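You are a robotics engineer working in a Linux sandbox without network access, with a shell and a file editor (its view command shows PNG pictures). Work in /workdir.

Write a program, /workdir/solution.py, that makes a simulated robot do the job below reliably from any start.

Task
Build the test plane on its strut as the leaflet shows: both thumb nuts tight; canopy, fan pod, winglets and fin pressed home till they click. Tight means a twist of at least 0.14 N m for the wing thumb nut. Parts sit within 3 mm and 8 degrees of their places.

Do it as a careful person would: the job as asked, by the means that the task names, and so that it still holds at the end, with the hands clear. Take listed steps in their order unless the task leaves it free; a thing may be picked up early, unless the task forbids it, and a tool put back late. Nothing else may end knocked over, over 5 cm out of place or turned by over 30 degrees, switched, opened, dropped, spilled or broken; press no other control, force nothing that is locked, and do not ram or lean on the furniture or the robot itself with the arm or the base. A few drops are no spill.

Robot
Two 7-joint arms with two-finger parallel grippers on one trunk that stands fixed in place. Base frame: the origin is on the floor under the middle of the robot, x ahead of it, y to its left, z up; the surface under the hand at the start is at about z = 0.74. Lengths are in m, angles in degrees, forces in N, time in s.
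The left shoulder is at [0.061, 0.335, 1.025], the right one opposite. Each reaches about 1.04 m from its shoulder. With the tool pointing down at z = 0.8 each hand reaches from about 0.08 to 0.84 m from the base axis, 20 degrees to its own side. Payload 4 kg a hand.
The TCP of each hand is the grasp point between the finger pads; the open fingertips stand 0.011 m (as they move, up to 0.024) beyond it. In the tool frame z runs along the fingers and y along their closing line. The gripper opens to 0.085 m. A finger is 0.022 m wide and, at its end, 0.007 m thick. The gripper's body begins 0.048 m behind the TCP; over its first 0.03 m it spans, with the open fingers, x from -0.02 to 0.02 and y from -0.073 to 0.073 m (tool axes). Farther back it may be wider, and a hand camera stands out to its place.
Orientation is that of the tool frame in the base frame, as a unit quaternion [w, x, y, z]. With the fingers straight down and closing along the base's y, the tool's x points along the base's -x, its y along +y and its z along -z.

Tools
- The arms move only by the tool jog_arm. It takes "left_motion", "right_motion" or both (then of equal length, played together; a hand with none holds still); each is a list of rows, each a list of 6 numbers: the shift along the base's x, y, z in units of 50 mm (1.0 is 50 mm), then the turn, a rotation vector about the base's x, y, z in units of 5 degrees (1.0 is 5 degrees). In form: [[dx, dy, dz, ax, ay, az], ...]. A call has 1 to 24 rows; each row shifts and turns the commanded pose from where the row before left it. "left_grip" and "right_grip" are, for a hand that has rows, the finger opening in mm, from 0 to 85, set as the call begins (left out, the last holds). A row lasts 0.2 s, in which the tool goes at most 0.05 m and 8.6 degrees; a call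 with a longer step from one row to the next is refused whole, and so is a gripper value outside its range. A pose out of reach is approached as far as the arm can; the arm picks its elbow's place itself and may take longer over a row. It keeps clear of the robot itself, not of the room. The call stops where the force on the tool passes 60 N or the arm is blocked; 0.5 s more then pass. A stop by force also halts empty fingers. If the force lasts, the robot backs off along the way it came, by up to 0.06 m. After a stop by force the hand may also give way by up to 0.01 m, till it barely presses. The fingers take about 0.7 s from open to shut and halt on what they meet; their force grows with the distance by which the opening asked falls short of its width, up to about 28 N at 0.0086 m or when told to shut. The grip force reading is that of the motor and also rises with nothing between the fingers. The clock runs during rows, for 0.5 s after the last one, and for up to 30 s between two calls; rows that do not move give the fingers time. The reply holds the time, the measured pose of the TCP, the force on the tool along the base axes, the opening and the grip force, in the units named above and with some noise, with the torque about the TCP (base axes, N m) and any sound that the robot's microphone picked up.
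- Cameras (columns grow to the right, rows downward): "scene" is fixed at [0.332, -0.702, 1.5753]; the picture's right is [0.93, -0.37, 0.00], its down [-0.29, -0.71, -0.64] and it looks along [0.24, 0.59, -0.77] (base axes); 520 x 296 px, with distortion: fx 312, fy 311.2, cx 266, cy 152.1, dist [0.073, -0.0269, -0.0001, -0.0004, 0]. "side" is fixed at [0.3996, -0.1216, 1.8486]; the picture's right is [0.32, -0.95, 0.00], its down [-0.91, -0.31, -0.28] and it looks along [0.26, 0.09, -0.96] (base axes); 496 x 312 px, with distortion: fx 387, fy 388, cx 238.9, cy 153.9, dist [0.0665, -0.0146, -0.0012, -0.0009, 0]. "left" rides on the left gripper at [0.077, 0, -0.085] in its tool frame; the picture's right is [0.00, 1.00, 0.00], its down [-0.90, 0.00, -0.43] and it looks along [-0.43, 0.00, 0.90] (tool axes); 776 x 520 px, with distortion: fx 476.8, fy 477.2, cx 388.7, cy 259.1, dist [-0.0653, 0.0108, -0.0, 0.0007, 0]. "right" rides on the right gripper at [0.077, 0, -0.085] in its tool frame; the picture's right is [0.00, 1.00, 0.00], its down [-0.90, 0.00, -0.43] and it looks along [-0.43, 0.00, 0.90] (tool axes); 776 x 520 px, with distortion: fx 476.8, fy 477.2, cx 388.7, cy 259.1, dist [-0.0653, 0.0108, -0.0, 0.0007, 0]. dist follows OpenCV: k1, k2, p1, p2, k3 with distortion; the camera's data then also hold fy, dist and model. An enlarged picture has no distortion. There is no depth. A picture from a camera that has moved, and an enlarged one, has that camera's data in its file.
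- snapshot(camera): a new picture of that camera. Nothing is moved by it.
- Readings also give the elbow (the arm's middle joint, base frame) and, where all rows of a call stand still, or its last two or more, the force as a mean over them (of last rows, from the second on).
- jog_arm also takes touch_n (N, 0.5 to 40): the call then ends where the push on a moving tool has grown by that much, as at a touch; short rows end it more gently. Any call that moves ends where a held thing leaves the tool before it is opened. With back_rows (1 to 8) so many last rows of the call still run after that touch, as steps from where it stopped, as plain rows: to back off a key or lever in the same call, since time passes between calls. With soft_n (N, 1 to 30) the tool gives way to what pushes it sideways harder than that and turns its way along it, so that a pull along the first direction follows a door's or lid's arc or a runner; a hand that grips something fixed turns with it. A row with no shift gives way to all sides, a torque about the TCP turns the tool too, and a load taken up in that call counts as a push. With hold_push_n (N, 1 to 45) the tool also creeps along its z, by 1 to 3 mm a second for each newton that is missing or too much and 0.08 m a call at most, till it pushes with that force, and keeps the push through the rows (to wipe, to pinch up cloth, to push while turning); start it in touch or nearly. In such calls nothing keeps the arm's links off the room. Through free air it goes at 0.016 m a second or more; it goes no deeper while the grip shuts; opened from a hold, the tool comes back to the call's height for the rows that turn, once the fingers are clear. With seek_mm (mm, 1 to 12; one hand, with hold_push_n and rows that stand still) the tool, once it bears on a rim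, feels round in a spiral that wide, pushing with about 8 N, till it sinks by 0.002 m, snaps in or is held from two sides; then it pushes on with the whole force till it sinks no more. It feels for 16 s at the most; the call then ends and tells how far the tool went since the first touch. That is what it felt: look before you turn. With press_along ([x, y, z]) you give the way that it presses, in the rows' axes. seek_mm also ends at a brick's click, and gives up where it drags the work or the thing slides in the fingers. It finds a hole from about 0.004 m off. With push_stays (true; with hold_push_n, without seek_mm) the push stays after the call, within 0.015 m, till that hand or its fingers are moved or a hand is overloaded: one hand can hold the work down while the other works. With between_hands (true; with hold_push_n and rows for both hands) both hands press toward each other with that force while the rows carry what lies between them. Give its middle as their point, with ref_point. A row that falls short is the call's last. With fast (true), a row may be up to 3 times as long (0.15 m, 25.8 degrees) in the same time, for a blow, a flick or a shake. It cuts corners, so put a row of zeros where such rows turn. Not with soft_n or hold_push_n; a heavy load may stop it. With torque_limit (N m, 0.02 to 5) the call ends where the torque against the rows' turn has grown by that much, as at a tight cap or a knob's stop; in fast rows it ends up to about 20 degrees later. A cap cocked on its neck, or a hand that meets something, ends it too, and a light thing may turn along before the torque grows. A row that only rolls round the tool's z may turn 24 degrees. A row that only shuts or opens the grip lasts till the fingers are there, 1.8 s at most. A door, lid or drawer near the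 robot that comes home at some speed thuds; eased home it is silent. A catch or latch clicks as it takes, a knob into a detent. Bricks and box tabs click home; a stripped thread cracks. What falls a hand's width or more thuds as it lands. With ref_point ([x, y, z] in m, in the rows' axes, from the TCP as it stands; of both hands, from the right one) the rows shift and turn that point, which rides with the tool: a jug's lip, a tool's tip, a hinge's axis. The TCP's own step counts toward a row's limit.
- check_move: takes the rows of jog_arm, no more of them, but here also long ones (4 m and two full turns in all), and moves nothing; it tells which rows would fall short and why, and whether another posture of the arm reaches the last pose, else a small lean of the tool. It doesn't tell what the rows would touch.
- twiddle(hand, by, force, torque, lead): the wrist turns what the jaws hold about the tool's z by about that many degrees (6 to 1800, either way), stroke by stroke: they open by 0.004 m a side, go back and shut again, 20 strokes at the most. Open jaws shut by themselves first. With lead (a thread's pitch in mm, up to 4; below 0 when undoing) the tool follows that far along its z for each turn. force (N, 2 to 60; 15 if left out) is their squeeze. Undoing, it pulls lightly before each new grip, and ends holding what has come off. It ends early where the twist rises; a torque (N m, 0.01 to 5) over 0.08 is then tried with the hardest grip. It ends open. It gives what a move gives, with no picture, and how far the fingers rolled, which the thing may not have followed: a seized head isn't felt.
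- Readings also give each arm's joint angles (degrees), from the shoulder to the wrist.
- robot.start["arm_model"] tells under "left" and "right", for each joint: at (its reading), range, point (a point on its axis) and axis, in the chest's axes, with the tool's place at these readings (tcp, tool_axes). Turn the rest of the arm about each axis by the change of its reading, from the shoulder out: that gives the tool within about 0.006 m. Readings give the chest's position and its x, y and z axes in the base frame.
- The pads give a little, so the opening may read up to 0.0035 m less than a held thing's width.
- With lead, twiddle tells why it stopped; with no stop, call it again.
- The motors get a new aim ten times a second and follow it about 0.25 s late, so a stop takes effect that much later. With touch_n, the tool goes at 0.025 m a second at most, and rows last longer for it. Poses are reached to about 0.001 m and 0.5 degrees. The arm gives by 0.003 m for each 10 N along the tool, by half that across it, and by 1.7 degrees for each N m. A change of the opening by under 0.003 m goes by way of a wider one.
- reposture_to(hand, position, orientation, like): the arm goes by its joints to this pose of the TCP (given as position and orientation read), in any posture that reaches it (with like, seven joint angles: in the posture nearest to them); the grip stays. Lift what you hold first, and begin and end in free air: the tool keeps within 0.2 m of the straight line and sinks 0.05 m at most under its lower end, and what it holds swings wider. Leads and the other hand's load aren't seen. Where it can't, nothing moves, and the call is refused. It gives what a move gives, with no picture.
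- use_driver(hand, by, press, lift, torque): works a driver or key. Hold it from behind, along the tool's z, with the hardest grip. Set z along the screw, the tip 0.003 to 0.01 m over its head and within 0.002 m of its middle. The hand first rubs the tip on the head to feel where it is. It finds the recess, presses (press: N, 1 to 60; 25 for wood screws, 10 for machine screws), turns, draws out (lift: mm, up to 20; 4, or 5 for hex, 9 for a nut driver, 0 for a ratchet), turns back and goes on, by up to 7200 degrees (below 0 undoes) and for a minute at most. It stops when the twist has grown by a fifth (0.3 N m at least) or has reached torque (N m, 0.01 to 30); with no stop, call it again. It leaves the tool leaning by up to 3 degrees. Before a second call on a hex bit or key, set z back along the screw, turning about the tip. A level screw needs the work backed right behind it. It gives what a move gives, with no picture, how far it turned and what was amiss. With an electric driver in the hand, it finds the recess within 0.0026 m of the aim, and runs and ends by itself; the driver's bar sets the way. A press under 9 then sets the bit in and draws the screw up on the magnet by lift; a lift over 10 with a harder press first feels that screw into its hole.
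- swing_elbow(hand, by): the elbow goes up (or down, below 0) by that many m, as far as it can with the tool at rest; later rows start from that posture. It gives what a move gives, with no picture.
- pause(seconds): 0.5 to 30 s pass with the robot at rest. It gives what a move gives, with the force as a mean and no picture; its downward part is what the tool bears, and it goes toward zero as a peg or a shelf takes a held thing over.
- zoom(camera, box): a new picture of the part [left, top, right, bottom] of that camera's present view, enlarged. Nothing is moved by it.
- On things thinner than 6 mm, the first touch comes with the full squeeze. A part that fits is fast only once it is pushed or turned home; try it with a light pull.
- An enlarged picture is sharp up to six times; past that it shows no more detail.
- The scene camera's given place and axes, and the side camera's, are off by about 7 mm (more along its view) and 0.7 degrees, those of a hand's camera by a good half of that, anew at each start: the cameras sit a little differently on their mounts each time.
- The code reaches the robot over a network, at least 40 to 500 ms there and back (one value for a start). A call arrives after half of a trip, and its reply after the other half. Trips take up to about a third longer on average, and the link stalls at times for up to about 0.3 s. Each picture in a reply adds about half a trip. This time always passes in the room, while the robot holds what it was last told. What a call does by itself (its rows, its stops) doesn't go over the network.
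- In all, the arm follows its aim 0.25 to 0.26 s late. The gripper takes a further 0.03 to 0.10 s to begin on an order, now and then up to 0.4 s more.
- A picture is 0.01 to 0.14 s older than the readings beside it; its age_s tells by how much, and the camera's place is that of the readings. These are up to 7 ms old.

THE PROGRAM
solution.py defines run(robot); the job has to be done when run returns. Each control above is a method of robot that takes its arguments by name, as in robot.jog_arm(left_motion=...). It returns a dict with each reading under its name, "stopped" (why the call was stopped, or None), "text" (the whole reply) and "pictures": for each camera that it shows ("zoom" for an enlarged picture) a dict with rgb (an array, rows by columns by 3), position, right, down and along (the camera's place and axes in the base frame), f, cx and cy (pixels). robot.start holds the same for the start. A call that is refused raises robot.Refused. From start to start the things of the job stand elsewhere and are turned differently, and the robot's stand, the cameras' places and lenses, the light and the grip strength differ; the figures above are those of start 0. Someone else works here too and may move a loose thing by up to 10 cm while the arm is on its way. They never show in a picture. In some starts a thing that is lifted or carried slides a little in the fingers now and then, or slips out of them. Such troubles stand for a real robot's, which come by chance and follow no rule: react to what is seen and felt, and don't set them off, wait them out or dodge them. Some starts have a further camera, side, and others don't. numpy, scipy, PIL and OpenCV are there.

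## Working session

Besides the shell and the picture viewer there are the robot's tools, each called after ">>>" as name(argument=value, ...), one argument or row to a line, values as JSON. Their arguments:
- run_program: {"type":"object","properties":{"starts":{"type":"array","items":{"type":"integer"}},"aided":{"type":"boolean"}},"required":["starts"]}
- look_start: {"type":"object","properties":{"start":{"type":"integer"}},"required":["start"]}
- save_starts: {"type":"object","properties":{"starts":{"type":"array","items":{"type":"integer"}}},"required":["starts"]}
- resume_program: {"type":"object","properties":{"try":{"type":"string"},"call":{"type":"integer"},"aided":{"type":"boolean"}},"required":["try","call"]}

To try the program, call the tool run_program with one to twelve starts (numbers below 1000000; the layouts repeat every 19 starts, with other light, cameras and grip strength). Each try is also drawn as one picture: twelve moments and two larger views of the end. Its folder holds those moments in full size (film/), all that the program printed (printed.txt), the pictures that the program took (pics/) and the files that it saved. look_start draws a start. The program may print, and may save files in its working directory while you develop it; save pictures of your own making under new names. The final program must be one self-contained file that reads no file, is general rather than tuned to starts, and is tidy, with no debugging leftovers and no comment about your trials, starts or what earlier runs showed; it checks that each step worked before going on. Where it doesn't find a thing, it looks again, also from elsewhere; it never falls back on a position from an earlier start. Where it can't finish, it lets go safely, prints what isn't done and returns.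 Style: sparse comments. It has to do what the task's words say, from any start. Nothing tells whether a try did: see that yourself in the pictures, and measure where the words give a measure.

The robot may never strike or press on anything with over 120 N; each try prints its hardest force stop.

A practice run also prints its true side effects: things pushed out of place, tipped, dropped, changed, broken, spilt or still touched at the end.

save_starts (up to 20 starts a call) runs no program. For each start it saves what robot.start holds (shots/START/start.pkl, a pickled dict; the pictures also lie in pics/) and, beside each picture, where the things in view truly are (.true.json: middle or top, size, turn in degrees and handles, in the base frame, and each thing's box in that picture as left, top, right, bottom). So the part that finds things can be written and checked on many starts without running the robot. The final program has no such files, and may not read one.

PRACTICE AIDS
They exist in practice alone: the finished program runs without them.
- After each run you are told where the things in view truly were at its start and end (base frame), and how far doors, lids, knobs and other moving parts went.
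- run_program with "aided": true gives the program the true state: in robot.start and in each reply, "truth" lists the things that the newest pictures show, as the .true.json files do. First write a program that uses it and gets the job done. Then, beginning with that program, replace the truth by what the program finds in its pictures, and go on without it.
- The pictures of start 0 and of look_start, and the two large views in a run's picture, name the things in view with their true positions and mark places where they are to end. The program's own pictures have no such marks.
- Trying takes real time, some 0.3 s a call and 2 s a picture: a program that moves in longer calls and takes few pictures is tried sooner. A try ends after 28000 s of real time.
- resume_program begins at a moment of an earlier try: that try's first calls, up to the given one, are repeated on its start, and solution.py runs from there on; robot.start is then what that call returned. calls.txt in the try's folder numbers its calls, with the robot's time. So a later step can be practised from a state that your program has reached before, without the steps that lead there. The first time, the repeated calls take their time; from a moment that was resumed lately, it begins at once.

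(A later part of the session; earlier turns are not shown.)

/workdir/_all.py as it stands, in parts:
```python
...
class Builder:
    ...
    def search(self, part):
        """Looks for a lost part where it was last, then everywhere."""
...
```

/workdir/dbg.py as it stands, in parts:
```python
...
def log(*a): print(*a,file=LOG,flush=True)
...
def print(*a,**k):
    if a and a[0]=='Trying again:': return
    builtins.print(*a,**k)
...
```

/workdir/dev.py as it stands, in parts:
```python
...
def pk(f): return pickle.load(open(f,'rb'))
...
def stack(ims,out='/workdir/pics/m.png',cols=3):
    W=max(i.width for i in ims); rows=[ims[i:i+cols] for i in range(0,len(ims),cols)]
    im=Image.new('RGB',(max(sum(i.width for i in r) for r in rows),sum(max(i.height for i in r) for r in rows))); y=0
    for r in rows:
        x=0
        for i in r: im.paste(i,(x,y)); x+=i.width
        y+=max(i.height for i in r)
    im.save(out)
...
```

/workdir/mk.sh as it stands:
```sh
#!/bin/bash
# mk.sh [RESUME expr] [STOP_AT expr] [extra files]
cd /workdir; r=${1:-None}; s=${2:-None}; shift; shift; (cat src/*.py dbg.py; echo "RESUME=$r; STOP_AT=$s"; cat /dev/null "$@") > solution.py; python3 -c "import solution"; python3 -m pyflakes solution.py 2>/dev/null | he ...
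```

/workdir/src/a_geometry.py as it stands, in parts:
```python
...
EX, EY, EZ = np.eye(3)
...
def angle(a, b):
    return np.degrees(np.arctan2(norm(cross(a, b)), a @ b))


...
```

```bash
cd /workdir && ./mk.sh None None && python3 - <<'EOF'
from dev import *
f=sorted(glob.glob('runs/*/repo.pk'))[-1]
out=pk(f)
for i,(T,S,j,jl,j0,ok,j1,back) in sorted(enumerate(out),key=lambda o:(o[1][2][5]>0,o[1][5],o[1][2][3])):
    nb=out[i+1][7] if i+1<len(out) else None
    print('ok ' if ok else 'REF',np.round(j[[1,3,4,5,6]]).astype(int),'from',np.round(j0[[4,5,6]]).astype(int),'got',np.round(j1[[2,4,5,6]]).astype(int) if ok else '','tilt',round(angle(T[:3,2],-EZ)),'' if nb else 'NOBACK')
EOF
```

```text
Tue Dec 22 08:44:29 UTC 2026
ok  [  65   26 -143 -110  -25] from [ -8  80 142] got [   0 -142 -110  -24] tilt 42 
ok  [  59   49 -133 -100  -30] from [-29  52  88] got [  -1 -132 -101  -31] tilt 54 
ok  [  52   53 -145  -94  -29] from [  2  88 -94] got [  -3 -142  -95  -30] tilt 40 
ok  [  53   55 -134  -86  -21] from [ -9  49 109] got [  -2 -132  -87  -22] tilt 48 
ok  [  54   57 -141 -106    5] from [  0  71 -69] got [  -2 -139 -106    4] tilt 54 
ok  [  51   58 -140  -96  -34] from [-10  49  24] got [  -1 -139  -97  -34] tilt 47 
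ok  [ 58  61 120 -95 -12] from [-1 60 38] got [  0 121 -95 -12] tilt 67 
ok  [  56   63 -126  -96  -26] from [ 3 65 70] got [  -2 -124  -96  -27] tilt 63 
ok  [  55   65  145 -113  -26] from [21 45  3] got [   0  145 -113  -27] tilt 62 
ok  [  51   65 -142 -104   -1] from [ -7  57 116] got [  -2 -141 -104   -2] tilt 54 
ok  [ 48  66 142 -95  -5] from [ 2 59 90] got [  3 141 -96  -4] tilt 46 
ok  [  44   67 -144  -83  -26] from [-20  81 -16] got [  -2 -143  -84  -26] tilt 37 
ok  [  56   69 -127 -102    8] from [-23  58 -42] got [  -1 -126 -102    7] tilt 69 
ok  [  46   71 -137  -88  -34] from [ 19  40 -84] got [  -2 -136  -88  -35] tilt 47 
ok  [  49   71 -128  -86   10] from [-17  87  86] got [  -1 -128  -87   10] tilt 55 
ok  [ 43  73 135 -76  15] from [ -1  62 -28] got [  2 134 -76  16] tilt 44 
ok  [ 45  74 143 -96  28] from [ -2  62 -22] got [  2 142 -97  29] tilt 50 
ok  [ 41  76 138 -77  26] from [ 1 60 87] got [  1 138 -78  26] tilt 41 
ok  [ 41  77 140 -83  34] from [ 10  55 -28] got [  1 139 -84  35] tilt 43 
ok  [  47   78  145 -103  -34] from [-18  71 -29] got [   1  144 -104  -34] tilt 58 
ok  [  51   78  141 -107  -32] from [-12  70   5] got [   0  141 -107  -32] tilt 67 
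ok  [  38   79 -143  -80  -32] from [-6 82 46] got [   0 -143  -81  -32] tilt 39 
ok  [  36   86 -131  -57  -12] from [ 23  73 -63] got [  -3 -130  -58  -13] tilt 41 
ok  [ 37  87 125 -55  15] from [ -13   49 -103] got [  1 124 -56  16] tilt 45 
ok  [ 40  87 125 -72  16] from [ -11   98 -130] got [  0 125 -72  16] tilt 52 
ok  [ 33  87 139 -64  16] from [-2 56 -5] got [  2 138 -64  17] tilt 36 
ok  [  34   88 -142  -76  -34] from [ 1 72 27] got [  -1 -142  -76  -34] tilt 39 
ok  [ 34  88 133 -55   9] from [   0   60 -130] got [  0 133 -55   9] tilt 39 
ok  [ 32  89 144 -73  30] from [-15  67 140] got [  2 143 -74  30] tilt 36 
ok  [ 34  90 126 -56   2] from [  5  71 130] got [  0 126 -56   3] tilt 44 
ok  [  46   91 -139 -100   29] from [ 14  41 132] got [   1 -139 -100   29] tilt 68 
ok  [  38   92 -150  -96   28] from [  2  81 128] got [  -1 -150  -96   28] tilt 54 
ok  [ 43  96 141 -97 -28] from [  3  73 142] got [  0 141 -97 -28] tilt 65 
ok  [ 31  96 132 -68  31] from [20 44 83] got [  1 132 -68  32] tilt 43 NOBACK
ok  [ 29  97 130 -51  12] from [  7  47 -92] got [  1 129 -52  13] tilt 40 
ok  [ 35  97 149 -92 -30] from [-22  48 131] got [  2 148 -92 -28] tilt 51 
ok  [ 39  97 137 -91 -33] from [  3  53 141] got [  0 137 -91 -32] tilt 60 
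ok  [ 43  99 113 -79  18] from [ 6 40 74] got [ -2 113 -78  17] tilt 68 
ok  [ 28  99 138 -69   6] from [ -7  41 113] got [  1 138 -70   6] tilt 40 
ok  [ 27 100 139 -70  -4] from [-17  58 128] got [  1 138 -70  -4] tilt 40 
ok  [ 44 100 134 -94 -27] from [  5  55 110] got [  0 133 -94 -27] tilt 70 
ok  [  42  100 -133  -92   29] from [  -2   67 -120] got [   0 -133  -92   30] tilt 67 
ok  [ 35 100 103 -52  34] from [ 0 75 52] got [ -1 103 -52  35] tilt 56 
ok  [ 34 101 112 -58  34] from [ -2  64 131] got [  0 113 -58  34] tilt 53 
ok  [  33  101 -143  -87   33] from [ -2  69 -98] got [  -2 -143  -87   33] tilt 52 
ok  [ 30 102 121 -59  31] from [ -2  60 -92] got [  0 121 -59  31] tilt 48 
ok  [ 31 103 115 -55  30] from [ 12  32 143] got [  0 115 -55  31] tilt 50 
ok  [ 26 105 125 -57  28] from [ 5 64 56] got [  0 125 -57  28] tilt 44 
ok  [ 37 106 143 -92 -24] from [  9  91 114] got [ -1 144 -92 -24] tilt 63 
ok  [ 37 106 144 -92 -24] from [-11 105 123] got [ -1 144 -92 -24] tilt 63 
ok  [ 31 106 137 -83 -34] from [  6  42 -54] got [  1 137 -83 -34] tilt 54 
ok  [ 29 107  48 -11 -41] from [173 -70 -83] got [  2  48 -12 -41] tilt 51 
ok  [ 21 108 129 -28 -12] from [   0   60 -124] got [  1 128 -28 -11] tilt 37 
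ok  [  21  109 -137  -61  -29] from [ 4 63 60] got [  -1 -136  -61  -30] tilt 37 
ok  [  20  109 -141  -21   34] from [  0  79 -91] got [  -5 -136  -21   30] tilt 36 
ok  [  22  110 -118  -27  -11] from [14 91 37] got [  -2 -117  -27  -11] tilt 41 
ok  [  37  110 -139  -90   23] from [ 4 39 -2] got [  -1 -139  -91   22] tilt 66 
ok  [ 35 112 133 -85 -27] from [22 71 65] got [  0 134 -85 -26] tilt 63 
ok  [ 21 113 116 -38  16] from [ 15  78 141] got [ -1 116 -38  15] tilt 42 
ok  [  32  113 -132  -82   30] from [-17  68   7] got [   0 -132  -82   30] tilt 60 
ok  [ 30 113 135 -81 -29] from [-2 74 20] got [ -1 135 -80 -29] tilt 57 
ok  [ 26 114 -61 -18 -43] from [-20  78 -83] got [  1 -60 -18 -45] tilt 51 
ok  [ 35 114 127 -83 -27] from [ 3 36 24] got [  1 127 -83 -27] tilt 65 
ok  [  21  114 -119   -3   26] from [ 10  57 -33] got [  -3 -111   -4   18] tilt 43 
ok  [ 33 114 123 -78 -31] from [-18  61  88] got [  0 123 -78 -30] tilt 63 
ok  [ 17 114 129 -46  14] from [  0  70 -94] got [  2 129 -47  14] tilt 37 
ok  [ 36 115  79 -58 -31] from [  2  76 126] got [  0  78 -57 -31] tilt 67 
ok  [ 24 116 -89 -31 -32] from [-14  82  74] got [  1 -89 -31 -32] tilt 50 
ok  [ 27 116 130 -75 -35] from [ 14 102  26] got [  2 130 -76 -34] tilt 54 
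ok  [  19  116 -141  -71  -33] from [  5  64 -72] got [  -2 -141  -72  -34] tilt 42 
ok  [ 21 116 115 -50  32] from [ 3 84 88] got [  0 115 -50  32] tilt 46 
ok  [  35  117 -125  -82   23] from [-18  59  75] got [   1 -125  -82   24] tilt 67 
ok  [ 17 118 115 -23   0] from [ 4 66 63] got [  2 113 -23   1] tilt 40 
ok  [ 15 118 138 -61  34] from [-1 69 16] got [ -2 138 -61  34] tilt 36 
ok  [ 24 120 -15 -16 102] from [-7 54 32] got [  2 -13 -16  99] tilt 53 
ok  [ 21 120 -96 -38 -34] from [  0  66 130] got [  1 -96 -37 -34] tilt 49 
ok  [ 34 120 115 -76 -25] from [21 45 20] got [ -2 115 -75 -26] tilt 67 
ok  [ 32 120  64 -50  71] from [-10  46  36] got [ -1  64 -49  71] tilt 65 
ok  [ 22 121 -62 -23  42] from [ -11   80 -125] got [  2 -61 -23  42] tilt 51 
ok  [ 30 121 -87 -56 -23] from [-20  55 -96] got [  1 -86 -55 -23] tilt 62 
ok  [ 19 121 103 -41  33] from [ 2 68 26] got [  1 103 -42  34] tilt 48 
ok  [ 23 121 -31 -19  22] from [ -4  65 -98] got [  0 -31 -18  22] tilt 53 
ok  [ 13 121 130 -14  20] from [ -2  71 -29] got [  2 128 -14  22] tilt 38 
ok  [ 31 122 -42 -41 -70] from [ 4 64 57] got [ -1 -42 -41 -69] tilt 64 
ok  [ 12 122 131 -52  25] from [-26  54   8] got [  3 130 -52  25] tilt 37 
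ok  [ 31 122  92 -62 -30] from [-1 77 94] got [ -2  93 -60 -30] tilt 64 
ok  [ 33 124 101 -70 -25] from [  8  80 128] got [ -3 102 -69 -25] tilt 67 
ok  [ 28 124  83 -54 -31] from [-2 79  5] got [ -3  83 -52 -31] tilt 62 
ok  [ 26 124  89 -52  -6] from [ 11  64 -57] got [  0  89 -52  -6] tilt 59 
ok  [ 14 124 -74  -5  68] from [ -6  55 109] got [  1 -71  -4  66] tilt 43 
ok  [ 12 124 120 -40  18] from [  -7   34 -110] got [ -3 120 -39  18] tilt 39 
ok  [ 16 125 -97 -36 -33] from [-11  68 114] got [  0 -97 -36 -33] tilt 47 
ok  [ 28 126  -8 -36  94] from [ -1  72 -50] got [  1  -7 -36  92] tilt 62 
ok  [ 18 126  37 -17  63] from [ -3  67 117] got [  0  36 -16  63] tilt 50 
ok  [ 14 126 -76 -13 -27] from [-4 89 -2] got [  0 -74 -13 -30] tilt 44 
ok  [ 30 127 -86 -60  26] from [  1  92 113] got [  2 -86 -60  26] tilt 65 
ok  [ 28 127 -20 -40 -81] from [ 28  61 -89] got [  0 -20 -40 -81] tilt 63 
ok  [  21  127 -112  -61   34] from [-19  53 107] got [   0 -112  -60   34] tilt 54 
ok  [  11  128 -117  -44  -28] from [19 58 44] got [   2 -117  -43  -28] tilt 42 
ok  [ 30 129   3 -45  -1] from [-6 60  0] got [ -1   3 -44  -1] tilt 66 
ok  [ 25 130 -56 -44 -66] from [-2 65 54] got [  0 -56 -44 -66] tilt 61 
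ok  [  29  130 -104  -69   22] from [-7 42 -3] got [   0 -104  -69   22] tilt 65 
ok  [ 14 131 -10 -13   8] from [ -6  49 135] got [ -2 -12 -13  10] tilt 48 
ok  [ 21 131  10 -28  84] from [ 4 65  6] got [ -1  10 -29  85] tilt 57 
ok  [ 18 131 -17 -22 -79] from [ -1  77 -68] got [ -1 -16 -21 -79] tilt 53 
ok  [ 19 131 -69 -37 110] from [ 9 85 12] got [  2 -68 -36 109] tilt 54 
ok  [ 20 131  67 -39 -32] from [  2  71 -78] got [  0  67 -40 -32] tilt 56 
ok  [ 20 132  57 -36  61] from [ 1 66 63] got [ -2  57 -35  62] tilt 56 
ok  [ 25 132 103 -64 -27] from [ 12  65 105] got [  2 103 -65 -26] tilt 61 
ok  [ 30 132 -65 -59 -73] from [  10   60 -125] got [  2 -64 -58 -74] tilt 67 
ok  [ 32 133  80 -66 -16] from [ -14   61 -106] got [ -2  80 -66 -15] tilt 70 
ok  [ 16 133 -75 -36  16] from [  2  58 -76] got [  2 -75 -35  16] tilt 52 
ok  [ 27 134 -20 -46  97] from [   7   74 -103] got [  1 -19 -46  96] tilt 65 
ok  [ 18 134 -91 -50  35] from [-30  50 -99] got [ -2 -91 -50  34] tilt 55 
ok  [ 31 134  83 -66 -16] from [ 22  50 -84] got [  0  83 -66 -16] tilt 69 
ok  [ 25 135  82 -57 -23] from [-2 81 65] got [ -2  82 -56 -24] tilt 62 
ok  [ 26 135 -23 -46 124] from [  -3   73 -100] got [  2 -22 -45 123] tilt 64 
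ok  [ 30 135 -44 -56 101] from [27 60 63] got [  4 -42 -55  99] tilt 68 
ok  [ 30 135 118 -75   6] from [-4 63 36] got [ -1 118 -74   6] tilt 68 
ok  [ 23 136  -4 -39 -97] from [ 30  52 112] got [ -3  -6 -39 -95] tilt 61 
ok  [ 20 136  88 -53  61] from [  12   67 -142] got [ -1  88 -53  61] tilt 58 
ok  [ 20 136 -64 -44 -64] from [ -2  68 -61] got [ -1 -64 -44 -64] tilt 58 
ok  [ 20 137  25 -37  35] from [   7   76 -101] got [   0 -154   37 -146] tilt 59 
REF [  75    0   38  120 -105] from [-5 65 -6] got  tilt 38 
ok  [ 35  83   9  97 146] from [   7   78 -132] got [ -2  10  97 144] tilt 35 
ok  [  32   96   27   89 -149] from [ -14   46 -120] got [   1   27   89 -148] tilt 44 
ok  [ 39 110 114  51  31] from [14 82 -7] got [  0 114  51  31] tilt 68 
ok  [  21  117 -106   12   27] from [-5 71 87] got [   3 -106   13   27] tilt 46 
ok  [ 16 117  31  12  51] from [-10  55 126] got [ 2 28 11 54] tilt 37 
ok  [  35  118 -113   53  -28] from [   1   54 -126] got [  -1 -112   53  -28] tilt 67 
ok  [ 14 120  -5   8  82] from [-11  57 -45] got [-3  0  9 77] tilt 38 
ok  [  36  120 -139   49  -17] from [-23  67 -78] got [   1 -138   49  -18] tilt 69 
ok  [ 15 121 -60   5  65] from [ 18  60 -54] got [ -4 -54   5  60] tilt 41 
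ok  [ 20 123 110  25 -43] from [-14  97 -10] got [ -2 110  26 -42] tilt 50 
ok  [ 19 125 125  20 -22] from [-15  72   8] got [ -1 124  20 -21] tilt 50 
ok  [  21  125 -114   29  -41] from [-5 78 46] got [   3 -113   30  -42] tilt 52 
ok  [  25  129 -133   41  -21] from [-17  64 112] got [   0 -133   41  -21] tilt 61 
ok  [ 24 132 122  45 -25] from [-11  70  25] got [  0 123  46 -25] tilt 61 
ok  [ 32 136  81  71 -77] from [ -2  62 -27] got [  0  82  71 -77] tilt 70 
ok  [ 30 138 -76  71  77] from [ -8  69 -12] got [  0 -76  71  76] tilt 68 
```

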